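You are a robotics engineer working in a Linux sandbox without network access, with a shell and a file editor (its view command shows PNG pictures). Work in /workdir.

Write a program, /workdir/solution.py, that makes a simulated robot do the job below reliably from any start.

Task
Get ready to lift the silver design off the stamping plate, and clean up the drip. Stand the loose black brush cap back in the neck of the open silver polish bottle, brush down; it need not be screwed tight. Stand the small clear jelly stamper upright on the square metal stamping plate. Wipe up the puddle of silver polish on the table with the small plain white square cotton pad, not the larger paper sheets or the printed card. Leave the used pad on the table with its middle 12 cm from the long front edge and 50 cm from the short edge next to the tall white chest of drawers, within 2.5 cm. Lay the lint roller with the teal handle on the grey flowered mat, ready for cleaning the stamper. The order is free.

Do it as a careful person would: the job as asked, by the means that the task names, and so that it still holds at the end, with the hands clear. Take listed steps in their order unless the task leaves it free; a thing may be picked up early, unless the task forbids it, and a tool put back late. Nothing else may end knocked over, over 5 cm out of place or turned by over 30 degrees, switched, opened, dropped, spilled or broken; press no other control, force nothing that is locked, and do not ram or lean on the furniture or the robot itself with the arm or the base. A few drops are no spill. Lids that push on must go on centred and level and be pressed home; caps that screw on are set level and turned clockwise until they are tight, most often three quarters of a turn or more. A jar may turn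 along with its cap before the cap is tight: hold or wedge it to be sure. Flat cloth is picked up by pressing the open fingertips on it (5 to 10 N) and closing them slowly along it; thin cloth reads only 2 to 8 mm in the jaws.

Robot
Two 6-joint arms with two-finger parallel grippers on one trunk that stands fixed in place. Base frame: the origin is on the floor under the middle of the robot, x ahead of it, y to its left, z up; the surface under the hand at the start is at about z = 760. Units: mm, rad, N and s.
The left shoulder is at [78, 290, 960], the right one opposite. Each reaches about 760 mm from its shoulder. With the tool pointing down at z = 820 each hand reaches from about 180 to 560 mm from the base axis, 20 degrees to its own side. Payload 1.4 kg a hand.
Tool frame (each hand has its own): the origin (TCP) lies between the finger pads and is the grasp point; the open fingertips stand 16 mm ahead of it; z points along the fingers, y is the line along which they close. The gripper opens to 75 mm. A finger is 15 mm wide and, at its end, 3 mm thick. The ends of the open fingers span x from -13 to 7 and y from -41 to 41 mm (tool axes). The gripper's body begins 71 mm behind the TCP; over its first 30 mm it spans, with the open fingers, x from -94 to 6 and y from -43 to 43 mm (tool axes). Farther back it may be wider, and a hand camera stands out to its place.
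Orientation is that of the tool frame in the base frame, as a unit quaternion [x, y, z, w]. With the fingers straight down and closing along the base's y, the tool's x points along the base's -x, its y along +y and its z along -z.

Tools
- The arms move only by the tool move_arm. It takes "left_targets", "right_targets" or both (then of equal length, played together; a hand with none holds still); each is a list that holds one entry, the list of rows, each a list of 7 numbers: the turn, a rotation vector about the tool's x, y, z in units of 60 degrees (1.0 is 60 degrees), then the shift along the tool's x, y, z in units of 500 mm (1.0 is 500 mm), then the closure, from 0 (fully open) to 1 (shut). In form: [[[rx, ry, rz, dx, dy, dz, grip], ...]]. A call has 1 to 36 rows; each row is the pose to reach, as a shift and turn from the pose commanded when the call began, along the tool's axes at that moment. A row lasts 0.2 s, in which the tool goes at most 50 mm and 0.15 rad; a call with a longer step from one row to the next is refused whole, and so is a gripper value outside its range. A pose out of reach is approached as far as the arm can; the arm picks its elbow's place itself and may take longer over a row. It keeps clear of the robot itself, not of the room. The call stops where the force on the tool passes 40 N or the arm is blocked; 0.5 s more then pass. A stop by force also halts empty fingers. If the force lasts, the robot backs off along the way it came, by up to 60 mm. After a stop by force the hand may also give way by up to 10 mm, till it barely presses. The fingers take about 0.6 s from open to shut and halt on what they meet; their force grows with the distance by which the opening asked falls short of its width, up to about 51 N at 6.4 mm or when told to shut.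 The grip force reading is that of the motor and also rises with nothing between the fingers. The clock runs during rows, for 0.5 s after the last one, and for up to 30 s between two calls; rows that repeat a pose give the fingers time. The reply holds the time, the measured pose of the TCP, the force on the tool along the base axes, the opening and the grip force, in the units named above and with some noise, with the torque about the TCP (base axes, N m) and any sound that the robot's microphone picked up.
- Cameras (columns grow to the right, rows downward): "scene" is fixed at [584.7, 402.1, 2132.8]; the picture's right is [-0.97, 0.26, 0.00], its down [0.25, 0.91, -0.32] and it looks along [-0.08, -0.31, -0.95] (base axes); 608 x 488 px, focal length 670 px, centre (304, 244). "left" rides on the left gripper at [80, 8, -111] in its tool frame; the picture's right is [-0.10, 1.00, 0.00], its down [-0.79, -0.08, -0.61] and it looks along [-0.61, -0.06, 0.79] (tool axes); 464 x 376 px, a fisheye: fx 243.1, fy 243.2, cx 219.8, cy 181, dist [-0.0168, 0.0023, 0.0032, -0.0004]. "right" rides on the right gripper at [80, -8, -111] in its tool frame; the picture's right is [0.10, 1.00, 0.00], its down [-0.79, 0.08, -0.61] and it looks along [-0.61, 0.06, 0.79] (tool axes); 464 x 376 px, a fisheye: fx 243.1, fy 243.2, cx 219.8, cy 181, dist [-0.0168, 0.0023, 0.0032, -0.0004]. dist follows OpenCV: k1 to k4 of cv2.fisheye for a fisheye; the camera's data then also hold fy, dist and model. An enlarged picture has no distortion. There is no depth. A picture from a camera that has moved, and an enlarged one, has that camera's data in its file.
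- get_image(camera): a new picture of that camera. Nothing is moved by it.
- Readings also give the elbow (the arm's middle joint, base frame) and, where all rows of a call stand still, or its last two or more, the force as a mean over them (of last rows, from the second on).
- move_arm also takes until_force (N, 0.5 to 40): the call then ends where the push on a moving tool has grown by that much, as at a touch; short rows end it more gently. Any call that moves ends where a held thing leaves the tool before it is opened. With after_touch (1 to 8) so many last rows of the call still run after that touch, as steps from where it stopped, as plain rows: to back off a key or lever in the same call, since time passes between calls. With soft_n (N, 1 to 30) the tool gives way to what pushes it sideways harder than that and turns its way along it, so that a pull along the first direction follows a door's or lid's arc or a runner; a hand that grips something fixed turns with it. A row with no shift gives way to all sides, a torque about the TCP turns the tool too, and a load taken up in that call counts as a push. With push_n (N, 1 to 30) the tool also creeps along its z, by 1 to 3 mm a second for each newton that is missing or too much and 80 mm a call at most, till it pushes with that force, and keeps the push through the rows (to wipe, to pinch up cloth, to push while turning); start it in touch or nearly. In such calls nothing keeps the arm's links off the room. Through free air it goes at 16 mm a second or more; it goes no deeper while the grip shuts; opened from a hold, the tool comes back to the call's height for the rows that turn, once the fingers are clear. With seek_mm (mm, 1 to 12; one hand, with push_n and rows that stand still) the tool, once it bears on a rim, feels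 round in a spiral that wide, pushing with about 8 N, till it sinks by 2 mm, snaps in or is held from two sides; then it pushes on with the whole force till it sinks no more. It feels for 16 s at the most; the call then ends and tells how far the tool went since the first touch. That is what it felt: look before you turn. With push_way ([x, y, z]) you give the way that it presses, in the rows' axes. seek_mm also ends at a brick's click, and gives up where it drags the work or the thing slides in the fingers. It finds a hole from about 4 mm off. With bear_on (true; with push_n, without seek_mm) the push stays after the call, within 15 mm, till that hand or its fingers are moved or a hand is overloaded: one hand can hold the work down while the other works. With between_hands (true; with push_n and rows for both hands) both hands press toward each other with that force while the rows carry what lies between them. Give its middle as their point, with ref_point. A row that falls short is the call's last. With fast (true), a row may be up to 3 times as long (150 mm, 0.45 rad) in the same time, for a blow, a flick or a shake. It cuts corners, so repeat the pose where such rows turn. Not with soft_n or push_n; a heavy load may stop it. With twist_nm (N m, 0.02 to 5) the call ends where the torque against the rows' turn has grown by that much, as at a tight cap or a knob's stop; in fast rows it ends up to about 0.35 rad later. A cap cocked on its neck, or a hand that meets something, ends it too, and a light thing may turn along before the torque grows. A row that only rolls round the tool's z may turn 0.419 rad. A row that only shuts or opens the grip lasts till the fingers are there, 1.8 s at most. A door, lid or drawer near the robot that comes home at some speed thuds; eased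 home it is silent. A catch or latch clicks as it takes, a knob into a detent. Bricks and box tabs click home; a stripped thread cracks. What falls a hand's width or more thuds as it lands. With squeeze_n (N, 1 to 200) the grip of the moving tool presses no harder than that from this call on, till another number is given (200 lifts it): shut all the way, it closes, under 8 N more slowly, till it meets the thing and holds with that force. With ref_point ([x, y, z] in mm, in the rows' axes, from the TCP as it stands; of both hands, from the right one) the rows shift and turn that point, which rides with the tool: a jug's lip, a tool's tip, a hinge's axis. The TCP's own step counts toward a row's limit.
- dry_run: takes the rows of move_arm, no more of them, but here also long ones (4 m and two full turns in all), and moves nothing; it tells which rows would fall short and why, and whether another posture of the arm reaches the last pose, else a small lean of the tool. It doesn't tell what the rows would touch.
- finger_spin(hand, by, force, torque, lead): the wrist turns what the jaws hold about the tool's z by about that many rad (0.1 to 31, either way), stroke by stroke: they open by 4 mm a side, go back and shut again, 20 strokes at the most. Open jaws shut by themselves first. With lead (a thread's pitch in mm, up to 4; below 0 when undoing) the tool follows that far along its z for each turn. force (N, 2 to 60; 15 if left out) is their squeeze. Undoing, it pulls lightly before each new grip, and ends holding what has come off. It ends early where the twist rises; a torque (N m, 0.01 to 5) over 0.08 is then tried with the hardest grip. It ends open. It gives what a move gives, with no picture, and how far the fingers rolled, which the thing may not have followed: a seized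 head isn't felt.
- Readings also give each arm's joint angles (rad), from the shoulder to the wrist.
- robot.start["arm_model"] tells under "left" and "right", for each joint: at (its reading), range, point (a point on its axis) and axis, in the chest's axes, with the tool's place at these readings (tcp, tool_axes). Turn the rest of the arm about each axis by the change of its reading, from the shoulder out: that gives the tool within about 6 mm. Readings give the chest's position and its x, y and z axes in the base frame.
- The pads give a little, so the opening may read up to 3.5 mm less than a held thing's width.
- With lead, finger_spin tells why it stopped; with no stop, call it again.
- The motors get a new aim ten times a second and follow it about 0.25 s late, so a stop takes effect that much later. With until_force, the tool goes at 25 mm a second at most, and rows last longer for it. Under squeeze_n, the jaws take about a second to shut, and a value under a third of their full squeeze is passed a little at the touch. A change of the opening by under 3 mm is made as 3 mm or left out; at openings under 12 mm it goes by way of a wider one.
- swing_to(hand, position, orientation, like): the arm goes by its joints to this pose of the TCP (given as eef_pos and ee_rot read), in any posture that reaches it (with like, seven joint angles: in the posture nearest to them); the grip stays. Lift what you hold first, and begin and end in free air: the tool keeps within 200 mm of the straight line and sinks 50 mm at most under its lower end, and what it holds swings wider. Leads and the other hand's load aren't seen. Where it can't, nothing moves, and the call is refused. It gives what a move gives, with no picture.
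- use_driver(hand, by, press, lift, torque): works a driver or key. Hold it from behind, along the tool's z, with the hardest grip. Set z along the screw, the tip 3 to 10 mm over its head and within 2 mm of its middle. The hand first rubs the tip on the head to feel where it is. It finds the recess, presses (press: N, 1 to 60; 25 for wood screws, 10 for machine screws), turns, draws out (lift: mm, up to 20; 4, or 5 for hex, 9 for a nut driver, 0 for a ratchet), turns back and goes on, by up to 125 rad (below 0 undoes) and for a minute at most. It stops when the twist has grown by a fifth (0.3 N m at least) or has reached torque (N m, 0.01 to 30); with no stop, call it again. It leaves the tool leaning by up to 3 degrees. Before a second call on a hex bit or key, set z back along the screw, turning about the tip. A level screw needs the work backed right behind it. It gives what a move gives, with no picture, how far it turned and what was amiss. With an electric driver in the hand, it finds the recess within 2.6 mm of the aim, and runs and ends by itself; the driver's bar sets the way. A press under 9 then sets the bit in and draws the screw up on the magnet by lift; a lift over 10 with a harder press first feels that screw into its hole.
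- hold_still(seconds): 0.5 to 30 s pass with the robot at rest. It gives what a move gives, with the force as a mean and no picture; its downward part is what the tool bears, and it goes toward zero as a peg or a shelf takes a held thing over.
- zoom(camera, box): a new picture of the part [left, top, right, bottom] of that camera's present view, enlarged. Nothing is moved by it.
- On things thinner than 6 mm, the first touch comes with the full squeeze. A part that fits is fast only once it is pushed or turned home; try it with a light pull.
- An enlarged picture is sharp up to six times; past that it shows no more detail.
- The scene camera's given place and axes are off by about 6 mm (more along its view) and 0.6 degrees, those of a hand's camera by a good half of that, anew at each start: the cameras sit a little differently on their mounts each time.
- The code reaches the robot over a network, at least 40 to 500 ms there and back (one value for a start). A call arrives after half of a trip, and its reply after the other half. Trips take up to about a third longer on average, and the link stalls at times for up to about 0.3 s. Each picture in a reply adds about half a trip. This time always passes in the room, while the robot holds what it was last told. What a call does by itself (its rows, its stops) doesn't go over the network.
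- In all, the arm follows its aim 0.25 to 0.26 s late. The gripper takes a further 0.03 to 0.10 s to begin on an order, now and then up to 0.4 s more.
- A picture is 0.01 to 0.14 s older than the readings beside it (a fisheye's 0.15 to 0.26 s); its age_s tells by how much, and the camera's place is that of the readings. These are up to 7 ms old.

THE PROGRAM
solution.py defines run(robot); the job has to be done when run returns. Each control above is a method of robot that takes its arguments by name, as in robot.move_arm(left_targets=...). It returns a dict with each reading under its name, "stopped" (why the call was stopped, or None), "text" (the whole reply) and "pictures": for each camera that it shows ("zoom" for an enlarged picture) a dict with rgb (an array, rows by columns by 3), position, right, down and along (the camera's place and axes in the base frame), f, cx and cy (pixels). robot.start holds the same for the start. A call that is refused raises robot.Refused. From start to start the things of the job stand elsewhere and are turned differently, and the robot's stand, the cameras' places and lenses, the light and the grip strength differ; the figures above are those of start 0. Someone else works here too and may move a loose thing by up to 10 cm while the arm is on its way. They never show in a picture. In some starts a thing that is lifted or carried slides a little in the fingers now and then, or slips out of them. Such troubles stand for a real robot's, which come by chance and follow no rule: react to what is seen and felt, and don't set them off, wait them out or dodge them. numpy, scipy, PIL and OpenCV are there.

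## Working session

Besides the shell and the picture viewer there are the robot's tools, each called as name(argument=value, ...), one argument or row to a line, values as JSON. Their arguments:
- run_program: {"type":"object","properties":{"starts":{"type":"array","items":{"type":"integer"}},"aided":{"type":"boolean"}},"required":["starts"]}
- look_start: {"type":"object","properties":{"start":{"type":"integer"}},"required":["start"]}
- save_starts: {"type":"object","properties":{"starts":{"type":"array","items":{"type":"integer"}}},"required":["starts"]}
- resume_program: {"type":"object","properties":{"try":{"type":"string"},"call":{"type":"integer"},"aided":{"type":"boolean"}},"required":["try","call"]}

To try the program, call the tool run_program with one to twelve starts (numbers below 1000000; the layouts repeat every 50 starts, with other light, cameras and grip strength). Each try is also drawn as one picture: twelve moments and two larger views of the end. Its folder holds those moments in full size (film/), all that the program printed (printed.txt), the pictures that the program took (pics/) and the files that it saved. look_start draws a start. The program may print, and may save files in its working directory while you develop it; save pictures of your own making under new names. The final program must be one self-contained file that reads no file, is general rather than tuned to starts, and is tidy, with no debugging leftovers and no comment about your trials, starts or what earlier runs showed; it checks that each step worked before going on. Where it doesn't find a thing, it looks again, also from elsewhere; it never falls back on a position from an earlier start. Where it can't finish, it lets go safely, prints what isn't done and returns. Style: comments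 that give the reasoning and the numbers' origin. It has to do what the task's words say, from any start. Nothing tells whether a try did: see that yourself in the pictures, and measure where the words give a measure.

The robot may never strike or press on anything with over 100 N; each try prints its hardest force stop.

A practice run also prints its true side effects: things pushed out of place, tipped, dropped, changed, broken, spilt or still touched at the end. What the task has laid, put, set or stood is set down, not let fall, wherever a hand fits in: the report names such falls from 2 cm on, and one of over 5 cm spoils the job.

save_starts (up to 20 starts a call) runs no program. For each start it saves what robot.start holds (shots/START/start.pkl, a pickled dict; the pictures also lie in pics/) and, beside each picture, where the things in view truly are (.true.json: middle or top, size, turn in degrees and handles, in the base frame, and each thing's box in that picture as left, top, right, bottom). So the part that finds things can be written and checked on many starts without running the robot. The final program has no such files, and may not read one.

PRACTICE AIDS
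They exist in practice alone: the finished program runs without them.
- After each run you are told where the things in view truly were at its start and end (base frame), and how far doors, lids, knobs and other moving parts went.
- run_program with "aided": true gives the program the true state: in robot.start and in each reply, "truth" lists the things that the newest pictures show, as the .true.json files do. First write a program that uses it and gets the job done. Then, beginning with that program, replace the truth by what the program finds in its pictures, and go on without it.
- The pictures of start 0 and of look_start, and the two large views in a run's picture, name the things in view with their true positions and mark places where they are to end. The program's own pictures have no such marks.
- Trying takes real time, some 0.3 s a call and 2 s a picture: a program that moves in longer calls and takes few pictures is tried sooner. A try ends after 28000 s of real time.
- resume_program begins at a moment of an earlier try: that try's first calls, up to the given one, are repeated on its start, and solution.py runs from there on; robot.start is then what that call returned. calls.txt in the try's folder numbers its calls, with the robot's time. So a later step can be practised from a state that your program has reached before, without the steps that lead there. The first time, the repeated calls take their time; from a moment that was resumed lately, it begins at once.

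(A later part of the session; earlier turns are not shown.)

```bash
cd /workdir; ls; wc -l src/*; cat src/a_core.py src/c_arm.py
```

```text
__pycache__
both.sh
data.py
dev.py
devrun.py
exp1.py
exp2.py
exp3.py
exp4.py
exp5.py
exp6.py
exp7.py
exp8.py
feas.py
kin0.py
lay.py
lib.py
loc0.py
ov.py
pics
runs
shots
show.py
side.py
solution.py
src
start0
t1.py
t10.py
t11.py
t12.py
t13.py
t14.py
t15.py
t16.py
t17.py
t18.py
t19.py
t2.py
t20.py
t21.py
t22.py
t23.py
t24.py
t25.py
t26.py
t27.py
t28.py
t29.py
t3.py
t30.py
t31.py
t32.py
t33.py
t4.py
t5.py
t6.py
t7.py
t8.py
t9.py
tools.py
v
vis0.py
  308 src/a_core.py
  125 src/b_outline.py
  274 src/c_arm.py
   95 src/d_plan.py
  183 src/e_things.py
  134 src/f_survey.py
  307 src/g_errand.py
  262 src/h_job.py
 1688 total
import contextlib
import copy

import cv2
import numpy as np
from scipy import ndimage
from scipy.optimize import least_squares
from scipy.spatial.transform import Rotation

# All lengths are mm, in the base frame. The things' sizes were measured in enlarged pictures.
TABLE_Z = 760.0
MAT_Z = 761.0
MAT_HALF = np.array([142.5, 210.0])
UP = np.array([0.0, 0.0, 1.0])


class Trouble(Exception):
    """A step did not work out; the caller may look again and retry."""


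# ---------------------------------------------------------------- geometry

def turn(axis, angle):
    return Rotation.from_rotvec(np.multiply.outer(angle, np.eye(3)[axis])).as_matrix()


def heading(angle):
    return np.stack([np.cos(angle), np.sin(angle), np.zeros_like(angle)], -1)


def unit(v):
    return v / np.linalg.norm(v, axis=-1, keepdims=True)


def rotvec(R):
    return Rotation.from_matrix(R).as_rotvec()


def spin(v):
    return Rotation.from_rotvec(v).as_matrix()


def at_height(p, z):
    return np.array([p[0], p[1], z], float)


def combinations(*values):
    return [a.ravel() for a in np.meshgrid(*values, indexing="ij")]


def leaning(azimuth, lean):
    """Tool axes with the fingers leaning from straight down toward an azimuth, closing level."""
    return turn(2, azimuth) @ turn(1, np.pi - lean)


def grid(centre, half, step, yaw=0.0):
    """Points of a level rectangle; rows run along its own x, columns along its y."""
    x, y = (np.arange(-h, h + step / 2, step) for h in half)
    R = turn(2, yaw)
    return centre + x[:, None, None] * R[:, 0] + y[None, :, None] * R[:, 1]


def corners(centre, half, yaw=0.0):
    signs = np.array([[1, 1], [1, -1], [-1, -1], [-1, 1]])
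    return centre + (signs * half) @ turn(2, yaw)[:, :2].T


def grey(rgb):
    return cv2.cvtColor(rgb, cv2.COLOR_RGB2GRAY).astype(np.float32)


def peak(values):
    """Place of the largest value along the last axis, refined by a parabola, and that value."""
    k = np.clip(values.argmax(-1), 1, values.shape[-1] - 2)[..., None]
    a, b, c = (np.take_along_axis(values, k + i, -1)[..., 0] for i in (-1, 0, 1))
    return k[..., 0] + np.clip((c - a) / np.maximum(2 * (2 * b - a - c), 1e-9), -1, 1), b


# ---------------------------------------------------------------- cameras

class View:
    """A picture and the camera that took it."""

    def __init__(self, picture):
        self.rgb = picture["rgb"]
        self.C = np.array(picture["position"], float)
        u, _, vt = np.linalg.svd(np.stack([picture[k] for k in ("right", "down", "along")], 1))
        self.R = u @ vt
        self.f = np.array([picture["f"], picture.get("fy", picture["f"])])
        self.centre = np.array([picture["cx"], picture["cy"]]) - 0.5  # arrays index pixel middles
        self.dist = picture["dist"] if picture.get("model") == "fisheye" else None
        self.size = np.array(self.rgb.shape[1::-1])

    def placed(self, C, R):
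        other = copy.copy(self)
        other.C, other.R = C, R
        return other

    def nudged(self, v):
        return self.placed(self.C + v[3:6], self.R @ spin(v[:3]))

    def _stretch(self, angle):
        return np.polyval([*self.dist[::-1], 1.0], angle * angle)

    def pixels(self, points):
        d = (np.asarray(points, float) - self.C) @ self.R
        if self.dist is None:
            return d[..., :2] / np.maximum(d[..., 2:], 1e-3) * self.f + self.centre
        r = np.hypot(d[..., :1], d[..., 1:2]) + 1e-9
        angle = np.arctan2(r, d[..., 2:])
        return d[..., :2] / r * angle * self._stretch(angle) * self.f + self.centre

    def rays(self, pixels):
        n = (np.asarray(pixels, float) - self.centre) / self.f
        if self.dist is None:
            return unit(np.concatenate([n, np.ones_like(n[..., :1])], -1)) @ self.R.T
        angle = r = np.linalg.norm(n, axis=-1, keepdims=True) + 1e-9
        for _ in range(3):
            angle = r / self._stretch(angle)
        return np.concatenate([n / r * np.sin(angle), np.cos(angle)], -1) @ self.R.T

    def hit(self, pixels, z):
        d = self.rays(pixels)
        return self.C + d * (z - self.C[2]) / np.minimum(d[..., 2:], -1e-3)

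    def inset(self, points):
        """How many pixels inside the picture's frame the points fall."""
        uv = self.pixels(points)
        return np.minimum(uv, self.size - 1 - uv).min(-1)

    def sample(self, points, image=None):
        uv = self.pixels(points).astype(np.float32)
        return cv2.remap(self.rgb if image is None else image, uv, None, cv2.INTER_LINEAR,
                         borderMode=cv2.BORDER_REPLICATE)


def mosaic(views, points):
    """Colours of a 2-D array of points, blended from overlapping views; black where unseen."""
    total = np.zeros(points.shape, np.float32)
    weight = np.zeros(points.shape[:2] + (1,), np.float32)
    for view in views:
        w = np.clip(view.inset(points), 0, 30)[..., None]
        if w.any():
            total += view.sample(points) * w
            weight += w
    return total / np.maximum(weight, 1e-6)


class SceneCamera:
    """The fixed camera. Its given place is only approximate, until the mat has refined it."""

    def __init__(self, robot):
        self.robot = robot
        self.view = View(robot.start["pictures"]["scene"])

    def picture(self):
        picture = self.robot.get_image(camera="scene")["pictures"]["scene"]
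        return View(picture).placed(self.view.C, self.view.R)

    def cover(self, outline, step):
        """Enlarged pictures that together show a convex outline at about step mm a pixel."""
        view = self.view
        uv = view.pixels(outline)
        depth = (outline.mean(0) - view.C) @ view.R[:, 2]
        size = view.size * np.clip(step * view.f[0] / depth, 1 / 6, 1)
        low = np.clip(uv.min(0), 0, view.size - size)
        high = np.clip(uv.max(0) - size, low, view.size - size)
        counts = np.ceil((high - low) / (0.95 * size)).astype(int) + 1
        views = []
        for u, v in zip(*combinations(*(np.linspace(*a) for a in zip(low, high, counts)))):
            box = np.float32([u, v] + size * np.array([[0, 0], [1, 0], [1, 1], [0, 1]]))
            if cv2.intersectConvexConvex(box, np.float32(uv))[0] > 1:
                reply = self.robot.zoom(camera="scene", box=box[[0, 2]].ravel().tolist())
                views.append(View(reply["pictures"]["zoom"]).placed(view.C, view.R))
        return views


class Mat:
    """The flowered mat: a sharp top view of it is the map by which the hands find their place."""

    STEP = 0.4

    def __init__(self, scene):
        self.scene = scene
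        self._find_roughly()
        self._fit_edges(scene.cover(self.outline(30), self.STEP))
        self.points = grid(self.centre, MAT_HALF + 25, self.STEP, self.yaw)
        self._rays = {}
        self._draw()

    def outline(self, margin=0.0):
        return corners(self.centre, MAT_HALF + margin, self.yaw)

    def local(self, points):
        return ((points - self.centre) @ turn(2, self.yaw))[..., :2]

    def refresh(self):
        self.views = self.scene.cover(self.outline(25), self.STEP)
        self._draw()

    def _draw(self):
        self.rgb = mosaic(self.views, self.points)
        self.grey = grey(self.rgb)
        seen = ndimage.minimum_filter(self.grey, 9) > 0
        self._soft = cv2.GaussianBlur(self.grey, (0, 0), 1.2) * seen

    def _find_roughly(self):
        """The rectangle of the mat's size that is darker inside than outside on all four sides."""
        view, step, best = self.scene.picture(), 4.0, (0.0,)
        nx, ny = np.round(MAT_HALF / step).astype(int)
        for yaw in np.radians(np.arange(-30, 31, 1.5)):
            points = grid(np.array([620.0, 0.0, MAT_Z]), (360, 520), step, yaw)
            shade = np.log(grey(view.sample(points)) + 5)
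            score = 0.0
            for axis, half, length in ((0, nx, ny), (1, ny, nx)):
                rise = np.roll(shade, -2, axis) - np.roll(shade, 2, axis)
                for side in (1, -1):
                    edge = ndimage.uniform_filter1d(np.clip(side * rise, -0.4, 0.4), 2 * length, 1 - axis)
                    score = score + np.roll(edge, -side * half, axis) / 4
            k = np.unravel_index(score.argmax(), score.shape)
            best = max(best, (score[k], yaw, points[k]), key=lambda b: b[0])
        if best[0] < 0.12:
            raise Trouble("the mat is not in sight")
        _, self.yaw, self.centre = best

    def _fit_edges(self, views):
        """Four straight edges of known length fix the camera's height and lean over the table."""
        given, centre, yaw = self.scene.view, self.centre, self.yaw
        v = np.zeros(9)

        def errors(v, edges):
            camera, R = given.nudged(v), turn(2, yaw + v[8])
            off = [((camera.hit(uv, MAT_Z) - centre - [v[6], v[7], 0]) @ R)[:, axis] - place
                   for axis, place, uv in edges]
            return np.concatenate(off + [v[:3] / 0.06, v[3:6] / 50])  # the given place, weakly

        for reach in (12, 3, 1.5):
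            edges, camera = [], given.nudged(v)
            self.views = [view.placed(camera.C, camera.R) for view in views]
            for axis, side in ((0, 1), (0, -1), (1, 1), (1, -1)):
                along = np.arange(20 - MAT_HALF[1 - axis], MAT_HALF[1 - axis] - 20, 3.0)
                out = side * turn(2, self.yaw)[:, axis]
                line = self.centre + MAT_HALF[axis] * out + along[:, None] * turn(2, self.yaw)[:, 1 - axis]
                shade = grey(mosaic(self.views, line[:, None] + np.arange(-reach, reach, 0.2)[:, None] * out))
                k, rise = peak(ndimage.gaussian_filter1d(shade, 2, axis=1, order=1))
                good = (rise > 2) & (shade.min(1) > 0)
                found = line + (0.2 * k - reach)[:, None] * out
                edges.append((axis, side * MAT_HALF[axis], camera.pixels(found[good])))
            fit = least_squares(errors, v, args=(edges,), loss="cauchy", f_scale=reach / 10,
                                x_scale=[0.001] * 3 + [1] * 5 + [0.001])
            v = fit.x
            self.centre, self.yaw = centre + [v[6], v[7], 0], yaw + v[8]
        if (np.abs(fit.fun) < 0.3).sum() < 150:
            raise Trouble("the mat's edges are not clear")
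        self.scene.view = camera = given.nudged(v)
        self.views = [view.placed(camera.C, camera.R) for view in views]

    def _expected(self, view):
        """The map as a camera would see it, and where it is known."""
        key = (*view.f, *view.centre)
        if key not in self._rays:
            u, v = ((np.arange(2 * n) + 0.5) / 2 - 0.5 for n in view.size)
            self._rays[key] = (view.rays(np.stack(np.meshgrid(u, v), -1)) @ view.R).astype(np.float32)
        d = self._rays[key] @ (view.R.T @ turn(2, self.yaw)).astype(np.float32)
        start = self.local(view.C) - self.local(self.points[0, 0])
        place = (start + d[..., :2] * ((MAT_Z - view.C[2]) / np.minimum(d[..., 2:], -1e-3))) / self.STEP
        image = cv2.remap(self._soft, place[..., ::-1].astype(np.float32), None, cv2.INTER_LINEAR)
        image, known = (cv2.resize(a, tuple(view.size), interpolation=cv2.INTER_AREA)
                        for a in (image, np.float32(image > 0)))
        return image, known > 0.99

    def _matches(self, view, shade, reach, half):
        """Map points and the pixels at which the patches round them are really seen."""
        expected, known = self._expected(view)
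        known = ndimage.minimum_filter(known, 2 * half + 1, mode="constant")
        padded = cv2.copyMakeBorder(shade, *[reach] * 4, cv2.BORDER_REPLICATE)
        pairs = []
        for y, x in np.argwhere(known[::half, ::half]) * half:
            patch = expected[y - half:y + half + 1, x - half:x + half + 1]
            if patch.std() < 8:
                continue
            window = padded[y - half:y + half + 1 + 2 * reach, x - half:x + half + 1 + 2 * reach]
            fit = cv2.matchTemplate(window, patch, cv2.TM_CCOEFF_NORMED)
            _, best, _, (i, j) = cv2.minMaxLoc(fit)
            if best > 0.65 and 0 < min(i, j) and max(i, j) < 2 * reach:
                pairs.append((x, y, x + peak(fit[j])[0] - reach, y + peak(fit[:, i])[0] - reach))
        pairs = np.array(pairs, float).reshape(-1, 4)
        return view.hit(pairs[:, :2], MAT_Z), pairs[:, 2:]

    def locate(self, view, reach):
        """A hand camera's true place, searched within reach pixels; None if the match is poor."""
        shade, v = grey(view.rgb), np.zeros(6)

        def errors(v, points, seen):
            return np.concatenate([(view.nudged(v).pixels(points) - seen).ravel(), v[:3] * 2, v[3:] / 30])

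        for reach, half in ((reach, 14), (6, 10), (3, 8), (3, 8), (3, 8)):
            found, before = self._matches(view.nudged(v), shade, reach, half), v
            if len(found[0]) < 12:
                return None
            for scale in (reach / 3, reach / 10):
                fit = least_squares(errors, v, args=found, loss="cauchy", f_scale=scale,
                                    x_scale=[0.005] * 3 + [1] * 3)
                v = fit.x
            if reach == 3 and np.abs(v - before)[3:].max() < 0.3:
                break
        good = np.linalg.norm(fit.fun[:-6].reshape(-1, 2), axis=1) < 0.6
        return view.nudged(v) if good.sum() >= 45 and good.mean() > 0.6 else None


# ---------------------------------------------------------------- arms

# Joint ranges and link lengths as robot.start["arm_model"] gives them (its third joint is fixed).
LOW = np.array([-2.583, -1.536, 0.035, -1.536, 0.035, -2.059])
HIGH = np.array([3.019, 2.059, 3.054, 1.536, 3.107, 2.059])
UPPER_ARM, FOREARM, FOREARM_BEND = 264.0, np.hypot(60, 245), np.arctan2(60, 245)
WRIST_TO_TCP = np.array([44.0, 0.0, 166.3])
OPEN = 75.0
# A finger's outline as its camera sees it, in tool axes, with y counted from the pad.
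FINGER = np.array([(-29, 0, -14), (-20.5, 0, 0), (-8, 0, 15.5), (6.5, 0, 15.5), (6.5, 1.9, 15.8), (6.5, 2.3, 15.2),
                   (6.5, 4.3, 4), (6.5, 6.4, -8), (6.5, 7.8, -16)])


class Arm:
    """One arm. Poses given to it and by it are true ones, as the hand camera sees them on the mat.

    The readings differ from the truth mostly by a fixed offset of each joint. These offsets are
    fitted to all sightings so far; what is left of the last sighting is applied near to it.
    """

    # Expected sizes of: joint offsets, the shoulder's place, the links' sag.
    PRIOR = np.array([0.04] * 6 + [8.0] * 3 + [0.015] * 2)
    # Half the band within which a joint sticks while its aim moves (measured; taken a little short).
    STICK = np.array([0.0015, 0.0105, 0.0035, 0.002, 0.003, 0.0025])

    def __init__(self, robot, side):
        self.robot, self.side = robot, side
        self.sign = 1.0 if side == "right" else -1.0
        self.shoulder = np.array([60.0, -300.0 * self.sign, 960.0])
        self.reply = robot.start
        self.anchor()
        self.closure = 0.0
        self.mat = None
        self.errors = np.zeros(len(self.PRIOR))
        self.sightings = []
        self.rest = None
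        self.lens = View(robot.start["pictures"][side])
        p, R = self.reading()
        self.mount = R.T @ (self.lens.C - p), R.T @ self.lens.R

    # -- readings and kinematics

    def reading(self):
        return (np.array(self.reply[self.side + "_eef_pos"], float),
                Rotation.from_quat(self.reply[self.side + "_ee_rot"]).as_matrix())

    def joints(self):
        return np.delete(self.reply[self.side + "_joint angles"], 2)

    def width(self):
        return self.reply[self.side + "_width"]

    def links(self, q):
        """Shoulder, elbow, both wrist points, and the tool's place and axes, for joint angles."""
        R = turn(2, self.sign * q[..., 0])
        points = [self.shoulder + R @ [20.0, 0, 0]]
        for joint, link in ((1, [0, 0, UPPER_ARM]), (2, [-60.0, 0, 245]), (3, [0, 0, 74.0])):
            R = R @ turn(1, q[..., joint])
            points.append(points[-1] + R @ link)
        R = R @ turn(0, self.sign * (q[..., 4] - np.pi / 2)) @ turn(2, self.sign * q[..., 5])
        return (*points, points[-1] + R @ WRIST_TO_TCP, R)

    def forward(self, q):
        return self.links(q)[4:]

    def inverse(self, p, R):
        """Joint angles (elbow up) for tool poses, and by how much the arm could stretch farther."""
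        x, z = R[..., 0], R[..., 2]
        wrist = p - R @ WRIST_TO_TCP - self.shoulder
        azimuth = np.arctan2(wrist[..., 1], wrist[..., 0])
        out, side = heading(azimuth), heading(azimuth + np.pi / 2)
        pitch = np.arctan2((z * out).sum(-1), z[..., 2]) % (2 * np.pi)
        r = (wrist * out).sum(-1) - 20 - 74 * np.sin(pitch)
        h = wrist[..., 2] - 74 * np.cos(pitch)
        span = np.hypot(r, h)
        bend = np.arccos(np.clip((span ** 2 - UPPER_ARM ** 2 - FOREARM ** 2) / (2 * UPPER_ARM * FOREARM), -1, 1))
        lift = np.arctan2(r, h) - np.arctan2(FOREARM * np.sin(bend), UPPER_ARM + FOREARM * np.cos(bend))
        x0 = np.cos(pitch)[..., None] * out - np.sin(pitch)[..., None] * UP
        roll = np.arctan2((x * np.cross(z, x0)).sum(-1), (x * x0).sum(-1))
        yaw = -np.arcsin(np.clip((z * side).sum(-1), -1, 1))
        elbow = bend + FOREARM_BEND
        q = [self.sign * azimuth, lift, elbow, pitch - lift - elbow, np.pi / 2 + self.sign * yaw, self.sign * roll]
        return np.stack(q, -1), UPPER_ARM + FOREARM - span

    def _offsets(self, q, errors):
        sag = np.zeros_like(q)
        forearm = np.sin(q[..., 1] + q[..., 2] - FOREARM_BEND)
        sag[..., 1] = errors[9] * (np.sin(q[..., 1]) + forearm / 2)
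        sag[..., 2] = errors[10] * forearm
        return errors[:6] + sag

    def _modelled(self, q, errors):
        p, R = self.forward(q + self._offsets(q, errors))
        return p + errors[6:9], R

    def _leftover(self, q):
        if self.rest is None:
            return np.zeros(6)
        near, rest = self.rest
        return np.exp(-np.sum((q - near) ** 2, -1) / 0.25)[..., None] * rest

    def true_pose(self, q):
        p, R = self._modelled(q, self.errors)
        rest = self._leftover(q)
        return p + rest[..., :3], spin(rest[..., 3:]) @ R

    def pose(self):
        return self.true_pose(self.joints())

    def solve(self, p, R):
        """The joint readings at which the tool truly has a pose, and the reach to spare."""
        p = p - self.errors[6:9]
        q, _ = self.inverse(p, R)
        rest = self._leftover(q - self._offsets(q, self.errors))
        q, spare = self.inverse(p - rest[..., :3], spin(-rest[..., 3:]) @ R)
        q = q - self._offsets(q, self.errors)
        bend = q[..., 2] - FOREARM_BEND  # the controller, too, must take the elbow for bent
        return q, np.minimum(spare, (UPPER_ARM + FOREARM) * bend * np.abs(bend) / 8)

    # -- the hand camera

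    def _camera(self, p, R):
        return p + R @ self.mount[0], R @ self.mount[1]

    def find_fingers(self):
        """Corrects the camera's place on the hand by the outlines of the open fingers."""
        p, R = self.pose()
        view = self.enlarged(p + np.array([[6, 39, 15], [6, -39, 15]]) @ R.T, 14).placed(*self.mount)
        finger = polyline(FINGER, 4) + [0, self.width() / 2, 0]
        offset = np.zeros(3)
        for blur, reach, step, halvings in ((3, 12, 1, 0), (1.2, 1, 0.25, 1)):
            edges = Edges(view, blur)
            offset, score = search(lambda v: edges.score([v[:, None] + finger * [1, s, 1] for s in (1, -1)]),
                                   offset, [reach] * 3, [step] * 3, halvings)
        if score > 0.55:
            self.mount = self.mount[0] - offset, self.mount[1]
        return score > 0.55

    def camera(self):
        return self.lens.placed(*self._camera(*self.pose()))

    def picture(self):
        picture = self.robot.get_image(camera=self.side)["pictures"][self.side]
        return View(picture).placed(*self._camera(*self.pose()))

    def enlarged(self, points, margin=8):
        """An enlarged picture of the part of the view that holds the points."""
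        camera = self.camera()
        uv = camera.pixels(points)
        half = max((np.ptp(uv, axis=0) / 2).max() + margin, 40)
        middle = (uv.min(0) + uv.max(0)) / 2
        box = np.concatenate([np.maximum(middle - half, 0), np.minimum(middle + half, camera.size)])
        if (box[2:] - box[:2]).min() < 20:
            raise Trouble("the place to look at is out of the hand camera's view")
        view = View(self.robot.zoom(camera=self.side, box=box.tolist())["pictures"]["zoom"])
        return view.placed(camera.C, camera.R)

    def locate(self):
        """Finds the hand's true pose over the mat. Returns the picture, or None if it did not."""
        self.reply = self.robot.hold_still(seconds=0.5)
        picture = self.picture()
        view = self.mat.locate(picture, 12) if self.sightings else None
        view = view or self.mat.locate(picture, 36)  # 6 degrees and 20 mm at the worst
        if view is None:
            return None
        q = self.joints()
        self.sightings = [s for s in self.sightings if np.abs(s[0] - q).max() > 0.04] + [(q, view.C, view.R)]
        qs, Cs, Rs = map(np.array, zip(*self.sightings))

        def misses(errors):  # the joints' play is about 1.5 mm and 0.3 degrees
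            C, R = self._camera(*self._modelled(qs, errors))
            turns = rotvec(R @ Rs.transpose(0, 2, 1))
            return np.concatenate([(C - Cs).ravel() / 1.5, turns.ravel() / 0.005, errors / self.PRIOR])

        self.errors = least_squares(misses, self.errors, x_scale=self.PRIOR, loss="soft_l1", f_scale=2).x
        R = view.R @ self.mount[1].T
        p_model, R_model = self._modelled(q, self.errors)
        self.rest = q, np.concatenate([view.C - R @ self.mount[0] - p_model, rotvec(R @ R_model.T)])
        return view

    # -- motion

    def anchor(self):
        """Counts the aim, which the readings do not tell, from where the arm now rests."""
        self.aim, self.band = self.forward(self.joints()), np.zeros(6)

    def lag(self):
        return self.inverse(*self.aim)[0] - self.joints()

    def play(self, poses, opening=None, **options):
        """Sends poses (as the readings count them), a row each."""
        if opening is not None:
            self.closure = float(np.clip(1 - opening / OPEN, 0, 1))
        for first in range(0, len(poses), 36):
            p0, R0 = self.aim
            part = poses[first:first + 36]
            rows = [[*(rotvec(R0.T @ R) / (np.pi / 3)), *(R0.T @ (p - p0) / 500), self.closure] for p, R in part]
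            self.reply = self.robot.move_arm(**{self.side + "_targets": [np.array(rows).tolist()]}, **options)
            self.aim = part[-1]
            if self.reply["stopped"] or "out of reach" in self.reply["text"]:
                self.anchor()
                raise Trouble(f"the {self.side} arm was stopped: {self.reply['stopped'] or 'out of reach'}")

    @staticmethod
    def feasible(stations):
        return np.clip(stations, np.maximum(LOW + 0.005, [-9, -9, FOREARM_BEND + 0.08, -9, -9, -9]), HIGH - 0.005)

    def rows(self, stations, step):
        """Poses along straight lines in joint space, from the present aim through the stations."""
        poses, q0 = [], self.inverse(*self.aim)[0]
        for q1 in stations:
            p, R = self.forward(np.linspace(q0, q1, 21))
            longest = max(np.linalg.norm(np.diff(p, axis=0), axis=1).max() / step,
                          np.linalg.norm(rotvec(R[1:] @ R[:-1].transpose(0, 2, 1)), axis=1).max() / 0.13)
            count = max(1, int(np.ceil(20 * longest)))
            poses += zip(*self.forward(np.linspace(q0, q1, count + 1)[1:]))
            q0 = q1
        return poses

    def swing(self, stations, step=40, opening=None):
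        """A move through free air that ends with a dying wiggle.

        The wiggle frees the joints of their friction's lag (up to 10 mm), so that the arm rests
        where it is aimed.
        """
        stations, wiggle = self.feasible(stations), np.array([1, 1, -1, 1.5, 1.5, 1.5]) * 0.014
        ending = [np.clip(stations[-1] + a * wiggle, LOW, HIGH) for a in (1, -0.8, 0.6, -0.4, 0.2, 0)]
        self.play(self.rows(stations, step) + [self.forward(q) for q in ending], opening)
        self.anchor()

    def shift(self, p, R, step=12, opening=None, **options):
        """Goes straight to a true pose near by. Each joint's aim leads it by as much as it sticks.

        Where the middle of a joint's band lies, is learnt from how it follows or fails to.
        """
        (p0, R0), now = self.pose(), self.joints()
        parts = np.linspace(0, 1, int(np.linalg.norm(p - p0) // 20) + 2)[:, None]
        q, _ = self.solve(p0 + parts * (p - p0), spin(parts * rotvec(R @ R0.T)) @ R0)
        way = np.sign(np.round(np.diff(q, axis=0) / 0.002))  # a joint reads in steps of 0.0015
        lead = np.where(way == 0, self.lag(), self.band + way * self.STICK)
        self.play(self.rows(self.feasible(now + q - q[0] + np.vstack([lead[:1], lead])), step), opening, **options)
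        way, lag = way[-1], self.lag()
        stuck = np.clip(self.band, lag - self.STICK, lag + self.STICK) + 0.15 * way * self.STICK
        self.band = np.where((self.joints() - now) * way > 0.0005, (self.band + lag - way * self.STICK) / 2, stuck)

    def glide(self, way, R, step, **options):
        """Moves the aim by a true offset, so that it keeps whatever lead it has on the tool."""
        q, _ = self.solve(self.pose()[0] + np.linspace(0, 1, 5)[:, None] * way, R)
        self.play(self.rows(self.inverse(*self.aim)[0] + q[1:] - q[0], step), **options)

    def settle(self, p, R, within, tries=4):
        """Goes to a pose near by and corrects by sight till the tool is within so many mm of it."""
        for _ in range(tries):
            self.shift(p, R)
            self.locate()
            here, axes = self.pose()
            miss = max(np.linalg.norm(here - p), 40 * np.linalg.norm(rotvec(axes @ R.T)))
            if miss < within:
                break
        return miss

    def jaws(self, opening, **options):
        self.play([self.aim] * 3, opening, **options)
        return self.width()

    def aside(self, x, y, azimuth):
        """Joint angles for a place high over the arm's own side of the table, fingers down."""
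        return self.inverse(np.array([x, -y * self.sign, 1005.0]), leaning(-azimuth * self.sign, 0.0))[0]

    def park(self):
        """Goes where the arm hides nothing from the scene camera."""
        self.swing([self.aside(300, 400, 0.5), self.aside(130, 490, 1.22)])
```

```bash
cd /workdir; cat src/g_errand.py
```

```text
# ---------------------------------------------------------------- moving a thing

def frame(x):
    """The origin (on the floor) and axes of a thing at a place."""
    return lifted(x, 0.0), turn(2, x[..., 2] if x.shape[-1] > 2 else 0 * x[..., 0])


def compose(outer, inner):
    return outer[0] + (outer[1] @ inner[0][..., None])[..., 0], outer[1] @ inner[1]


def pick_out(arrays, index):
    return tuple(a[index] for a in arrays)


def sight(arm, shape, x, reach):
    """A thing's place as the hand camera shows it, within reach mm of x."""
    points = np.concatenate(shape.lines(x, arm.camera().C))
    view = arm.enlarged(points, 10 + 2 * reach) if shape.radius < 20 else arm.picture()
    x, score = shape.fit(view, x, reach)
    if score < shape.least_close:
        raise Trouble(f"{shape.name} is not where it was")
    return x


class Errand:
    """Takes a thing from its place to a goal, with the arm and the grip that suit both ends.

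    A grip is a pose of the tool in the thing's own frame, a goal is a place for that frame; grips()
    and goals() give many of each, with their costs. BALLS is the thing's shape in its frame.
    """

    PLUMB = 10.0  # the last part of the way down, which has to be vertical

    def __init__(self, arms, survey):
        self.survey, self.x = survey, survey[self.SHAPE]
        self.obstacles = survey.obstacles(without=self.SHAPE)
        self.targets, self.holding = self.goals(), False
        options = []
        for arm in arms:
            *grips, cost = self.grips(arm)
            picks = compose(frame(self.x), grips)
            cost = cost + stretch(arm, *picks)
            ok = np.isfinite(cost)
            cost[ok] += crowding(arm, *pick_out(picks, ok), self.OPENING, self.obstacles)
            best = np.argsort(cost)[:min(np.isfinite(cost).sum(), 120)]
            options.append((*self.pair(arm, pick_out(grips, best), cost[best], frame(self.x)), arm))
        self.cost, self.grip, self.goal, self.arm = min(options, key=lambda option: option[0])
        if not np.isfinite(self.cost):
            raise Trouble(f"neither arm can take {self.SHAPE.name} to its place")

    def pair(self, arm, grips, cost, start):
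        """The cheapest grip and goal, after their cost. Less turning of the joints is better."""
        *goals, extra = self.targets
        if not len(cost) or not len(extra):
            return np.inf, None, None
        i, j = combinations(np.arange(len(cost)), np.arange(len(extra)))
        places = compose(pick_out(goals, j), pick_out(grips, i))
        way = arm.solve(*places)[0] - arm.solve(*compose(start, grips))[0][i]
        cost = cost[i] + extra[j] + stretch(arm, *places, self.PLUMB) + 0.06 * (way ** 2).sum(-1)
        total, k = cheapest(cost, lambda k: crowding(arm, *pick_out(places, k), self.OPENING, self.obstacles, self.PLUMB))
        return total, pick_out(grips, i[k]), pick_out(goals, j[k])

    def run(self):
        self.base = frame(self.x)  # the frame over which the hand is
        self.take()
        self.carry()
        self.deliver()

    def over(self, height):
        p, R = compose(self.base, self.grip)
        return raised(self.arm, p, height), R

    def take(self):
        arm = self.arm
        arm.swing([arm.aside(300, 400, 0.5), arm.solve(*self.over(130))[0], arm.solve(*self.over(70))[0]],
                  opening=self.OPENING)
        arm.locate()
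        for height, within, reach in ((30, 3, 12), (10, 1.5, 4), (0, 1, 2)):
            self.x = sight(arm, self.SHAPE, self.x, reach)
            self.base = frame(self.x)
            miss = arm.settle(*self.over(height), within)
        if miss > 4:
            raise Trouble(f"the hand does not get to {self.SHAPE.name}")
        self.holding, self.taken = True, self.grip
        arm.jaws(0, squeeze_n=self.SQUEEZE)
        self.check_hold()

    def check_hold(self):
        if not self.WIDTH[0] < self.arm.width() < self.WIDTH[1]:
            raise Trouble(f"{self.SHAPE.name} is not in the fingers as it should be")

    def outline(self, eye):
        return self.SHAPE.lines(0 * self.x, eye)

    def look_at_grip(self, *others):
        """Follows a slide or turn between the pads. Returns the picture, which also shows others."""
        self.check_hold()
        arm, (p, R) = self.arm, self.taken
        lines = [(line - p) @ R for line in self.outline(p + R @ arm.mount[0])]
        here, axes = arm.pose()
        points = np.concatenate([here + np.concatenate(lines) @ axes.T, *others])
        view = arm.enlarged(points, 22) if np.ptp(arm.camera().pixels(points), axis=0).max() < 200 else arm.picture()

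        def score(v):  # along the line of sight the picture says little, so no slide is preferred
            moved = [line @ turn(1, -v[:, 3]) + v[:, None, :3] for line in lines]
            return edges.score(moved) - 0.02 * np.log1p((v / [1.5, 0.7, 1.5, 0.04]) ** 2).sum(-1)

        slip = np.zeros(4)
        for blur, reach, step, halvings in ((0.7, [9, 0, 9, 0.45], [1, 1, 1, 0.03], 0),
                                            (0.25, [1.5, 0.5, 1.5, 0.03], [0.5, 0.5, 0.5, 0.015], 2)):
            edges = Edges(view.placed(*arm.mount), max(1.2, blur * view.f[0] / 140))  # blur is in mm
            slip, quality = search(score, slip, reach, step, halvings)
        if quality > self.SHAPE.least_close:
            R = R @ turn(1, -slip[3])
            self.grip = p - R @ slip[:3], R
        return view

    def travel(self, base):
        """Carries the thing to over another frame, as low as is clear, so that a slip does no harm."""
        arm, (p, R) = self.arm, self.grip
        load = np.column_stack([(self.BALLS[:, :3] - p) @ R, self.BALLS[:, 3]])
        balls = np.vstack([hand_shape(arm, self.WIDTH[1]), load])
        ends = [compose(b, self.grip) for b in (self.base, base)]
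        for height in (18, 25, 33, 42, 52, 65, 80, 100, 130):
            q = [arm.solve(raised(arm, p, height), R)[0] for p, R in ends]
            if clearance(balls, *arm.true_pose(np.linspace(*q, 40)), self.obstacles + [TABLE]).min() > 11:
                break
        arm.shift(*self.over(10))
        arm.shift(*self.over(height))
        self.check_hold()
        self.base = base
        arm.swing(q[1:], step=25)
        arm.locate()

    def carry(self):
        for _ in range(3):
            self.travel((self.goal[0] + (self.PLUMB - 10) * UP, self.goal[1]))
            before = self.grip
            self.look_at_grip()
            if np.linalg.norm(rotvec(before[1].T @ self.grip[1])) < 0.1:
                return
            cost, _, goal = self.pair(self.arm, [a[None] for a in self.grip], np.zeros(1), self.base)
            if not np.isfinite(cost):
                break
            self.goal = goal
        raise Trouble(f"{self.SHAPE.name} has turned in the fingers")

    def deliver(self):
        self.set_down()

    def set_down(self):
        """Lowers the thing till it is aimed 1.5 mm into what it stands on; the soft arm takes that up."""
        self.arm.settle(*self.over(10), 2)
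        self.look_at_grip()
        self.arm.settle(*self.over(3), 1.5, 2)
        self.arm.settle(*self.over(-1.5), 2, 2)
        self.let_go()

    def let_go(self):
        self.arm.jaws(self.OPENING)
        self.holding = False

    def release(self):
        """Puts back what is still in the fingers."""
        if self.holding:
            with contextlib.suppress(Trouble):
                self.travel(frame(self.x))
                self.set_down()
        self.let_go()


def rod(places, radii, z):
    return np.array([(s, 0, z, r) for s, r in np.broadcast(places, radii)], float)


class StamperErrand(Errand):
    SHAPE, OPENING, SQUEEZE, WIDTH = STAMPER, 50.0, 20, (25, 37)
    BALLS = np.array([(0, 0, z, 18) for z in (775, 789, 803)], float)

    def grips(self, arm):
        """By its widest part, which is above its middle, so that it hangs upright."""
        azimuth, lean = combinations(np.radians(np.arange(0, 360, 7.5)), np.radians(np.arange(-50, 61, 5.0)))
        return np.tile(801 * UP, (len(lean), 1)), leaning(azimuth, lean), lean ** 2

    def goals(self):
        yaw = np.radians(np.arange(0, 360, 7.5))
        return np.tile(at_height(self.survey[PLATE], PLATE.z - MAT_Z), (len(yaw), 1)), turn(2, yaw), 0 * yaw

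    def deliver(self):
        plate = sight(self.arm, PLATE, self.survey[PLATE], 6)
        self.base = at_height(plate, self.base[0][2]), self.base[1]
        self.set_down()


class RollerErrand(Errand):
    SHAPE, OPENING, SQUEEZE, WIDTH = ROLLER, 44.0, 40, (10, 26)
    BALLS = np.vstack([rod(np.arange(-96, 0, 12), 11, ROLLER.z), rod(np.arange(10, 97, 12), 23, ROLLER.z)])

    def grips(self, arm):
        """By the handle, near to the roll, which is the heavy end, but clear of it."""
        way, place, pitch = combinations([1.0, -1.0], np.arange(-28.0, -71, -14), np.radians(np.arange(55, 136, 5.0)))
        R = turn(2, np.arccos(way)) @ grasp_axes(heading(0.0), -UP, pitch, 0 * pitch)
        p = place[:, None] * heading(0.0) + ROLLER.z * UP
        hand, (roll, handle) = hand_shape(arm, self.WIDTH[0]), ROLLER.blocks(np.zeros(3))
        gap = np.minimum(clearance(hand, p, R, [roll]), clearance(hand[hand[:, 2] < -50], p, R, [handle]))
        return p, R, np.where(gap > 6, (place / 70) ** 2 + (pitch - 1.6) ** 2, np.inf)

    def goals(self):
        """Places with the roll on the bare mat, the roomier the better.

        The handle is held off the ground by the roll, so at need it may jut over a sheet or the edge.
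        """
        mat = self.survey.mat
        x, y, yaw = combinations(*(np.arange(-h, h, 8.0) for h in MAT_HALF), np.radians(np.arange(0, 360, 7.5)))
        origin = at_height(mat.centre, MAT_Z - TABLE_Z) + np.stack([x, y, 0 * x], -1) @ turn(2, mat.yaw).T
        points = origin[:, None] + self.BALLS[:, :1] * heading(yaw)[:, None]
        room = self.survey.bare_mat()(points) - self.BALLS[:, 3]
        ok = (room[:, self.BALLS[:, 0] > 0].min(1) > 7) & self.survey.on_mat(points, -15).all(1)
        ok[ok] = clearance(self.BALLS, origin[ok], turn(2, yaw[ok]), self.obstacles) > 8
        return origin[ok], turn(2, yaw[ok]), 4 * np.exp(-np.maximum(room[ok].min(1), -3) / 10)


class CapErrand(Errand):
    SHAPE, OPENING, SQUEEZE, WIDTH, PLUMB = CAP, 28.0, 20, (12, 19), 46.0
    BALLS = np.vstack([rod([-10, 0, 10], 9, CAP.z), rod(np.arange(18, 44, 5), 3, CAP.z)])
    TOP = np.array([-CAP.radius, 0, CAP.z])

    def grips(self, arm):
        """Slantwise from behind its top, so that the same grip can also hold it upright.

        The fingertips' corner comes 24 mm from the cap's mouth and 2.5 mm over the mat.
        """
        pitch, roll = combinations(np.radians(np.arange(40, 61, 2.0)), np.radians(np.arange(-20, 21, 2.5)))
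        R = grasp_axes(heading(0.0), -UP, pitch, roll)
        inward = np.cos(pitch)[:, None] * R[..., 0] + np.sin(pitch)[:, None] * R[..., 2]
        drop = (6.5 - 11 * np.abs(np.sin(roll))) / np.cos(roll)
        p = self.TOP + [CAP_LENGTH - 24, 0, 0] + drop[:, None] * inward - R @ FINGER[3]
        return p, R, (roll / 0.35) ** 2 + ((pitch - 0.95) / 0.5) ** 2

    def goals(self):
        yaw = np.radians(np.arange(0, 360, 3.0))
        Q = turn(2, yaw) @ turn(1, np.pi / 2)
        return at_height(self.survey[BOTTLE], SEATED_Z) - Q @ self.TOP, Q, 0 * yaw

    def outline(self, eye):
        return super().outline(eye)[:4]  # upright, the cap hides its stem from the camera

    def point(self, s):
        """In tool axes, the point of the cap's axis that is s from its top."""
        return (self.TOP + [s, 0, 0] - self.grip[0]) @ self.grip[1]

    def where(self, s):
        p, R = self.arm.pose()
        return p + R @ self.point(s)

    def look(self, reach):
        """Sees the cap and the bottle in one picture, so that the camera's own errors drop out."""
        self.arm.locate()
        view = self.look_at_grip(np.concatenate(BOTTLE.lines(self.bottle, self.arm.camera().C)))
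        if reach:
            self.bottle, score = BOTTLE.fit(view, self.bottle, reach)
            if score < BOTTLE.least_close:
                raise Trouble("the open bottle is not where it was")

    def steer(self, s, target):
        """Moves a point of the cap's axis to a target, and the axis to the vertical."""
        R = self.arm.pose()[1]
        tilt = np.cross(R @ (self.point(1) - self.point(0)), -UP)
        R = spin(tilt) @ R if np.linalg.norm(tilt) > 0.02 else R
        self.arm.shift(target - R @ self.point(s), R, step=6)

    def feed(self, s, depth):
        """Lowers the brush's end, or the cap's mouth, past the rim. Either has about 1.4 mm of play.

        Where it comes to rest on the rim, it is tried a little nearer and farther, since the
        camera tells that worst.
        """
        away = unit((at_height(self.bottle, 0) - self.arm.camera().C) * [1, 1, 0])
        for nudge in (0, 1, -1, 2, -2):
            for _ in range(7):
                self.steer(s, at_height(self.bottle, NECK_Z + 4) + nudge * away)
                self.look(0)
                miss = self.where(s) - at_height(self.bottle, NECK_Z + 4) - nudge * away
                if np.linalg.norm(miss / [0.6, 0.6, 2.0]) < 1:
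                    break
            for z in (NECK_Z - 1, NECK_Z - depth):
                self.steer(s, at_height(self.bottle, z) + nudge * away)
                self.look(0)
            if self.where(s)[2] < NECK_Z - 3:
                return np.linalg.norm(self.where(s)[:2] - self.bottle) < 4
        return False

    def deliver(self):
        self.bottle = self.survey[BOTTLE]
        self.look(6)
        self.steer(BRUSH_END, at_height(self.bottle, NECK_Z + 10))
        self.look(2)
        if not self.feed(BRUSH_END, 7):
            raise Trouble("the brush does not find the bottle's neck")
        self.holding = False  # from here on the neck holds the cap, if the hand has to let go
        self.steer(BRUSH_END, at_height(self.bottle, NECK_Z - 16))
        self.look(0)
        self.feed(CAP_LENGTH, 7.5)
        self.let_go()
```

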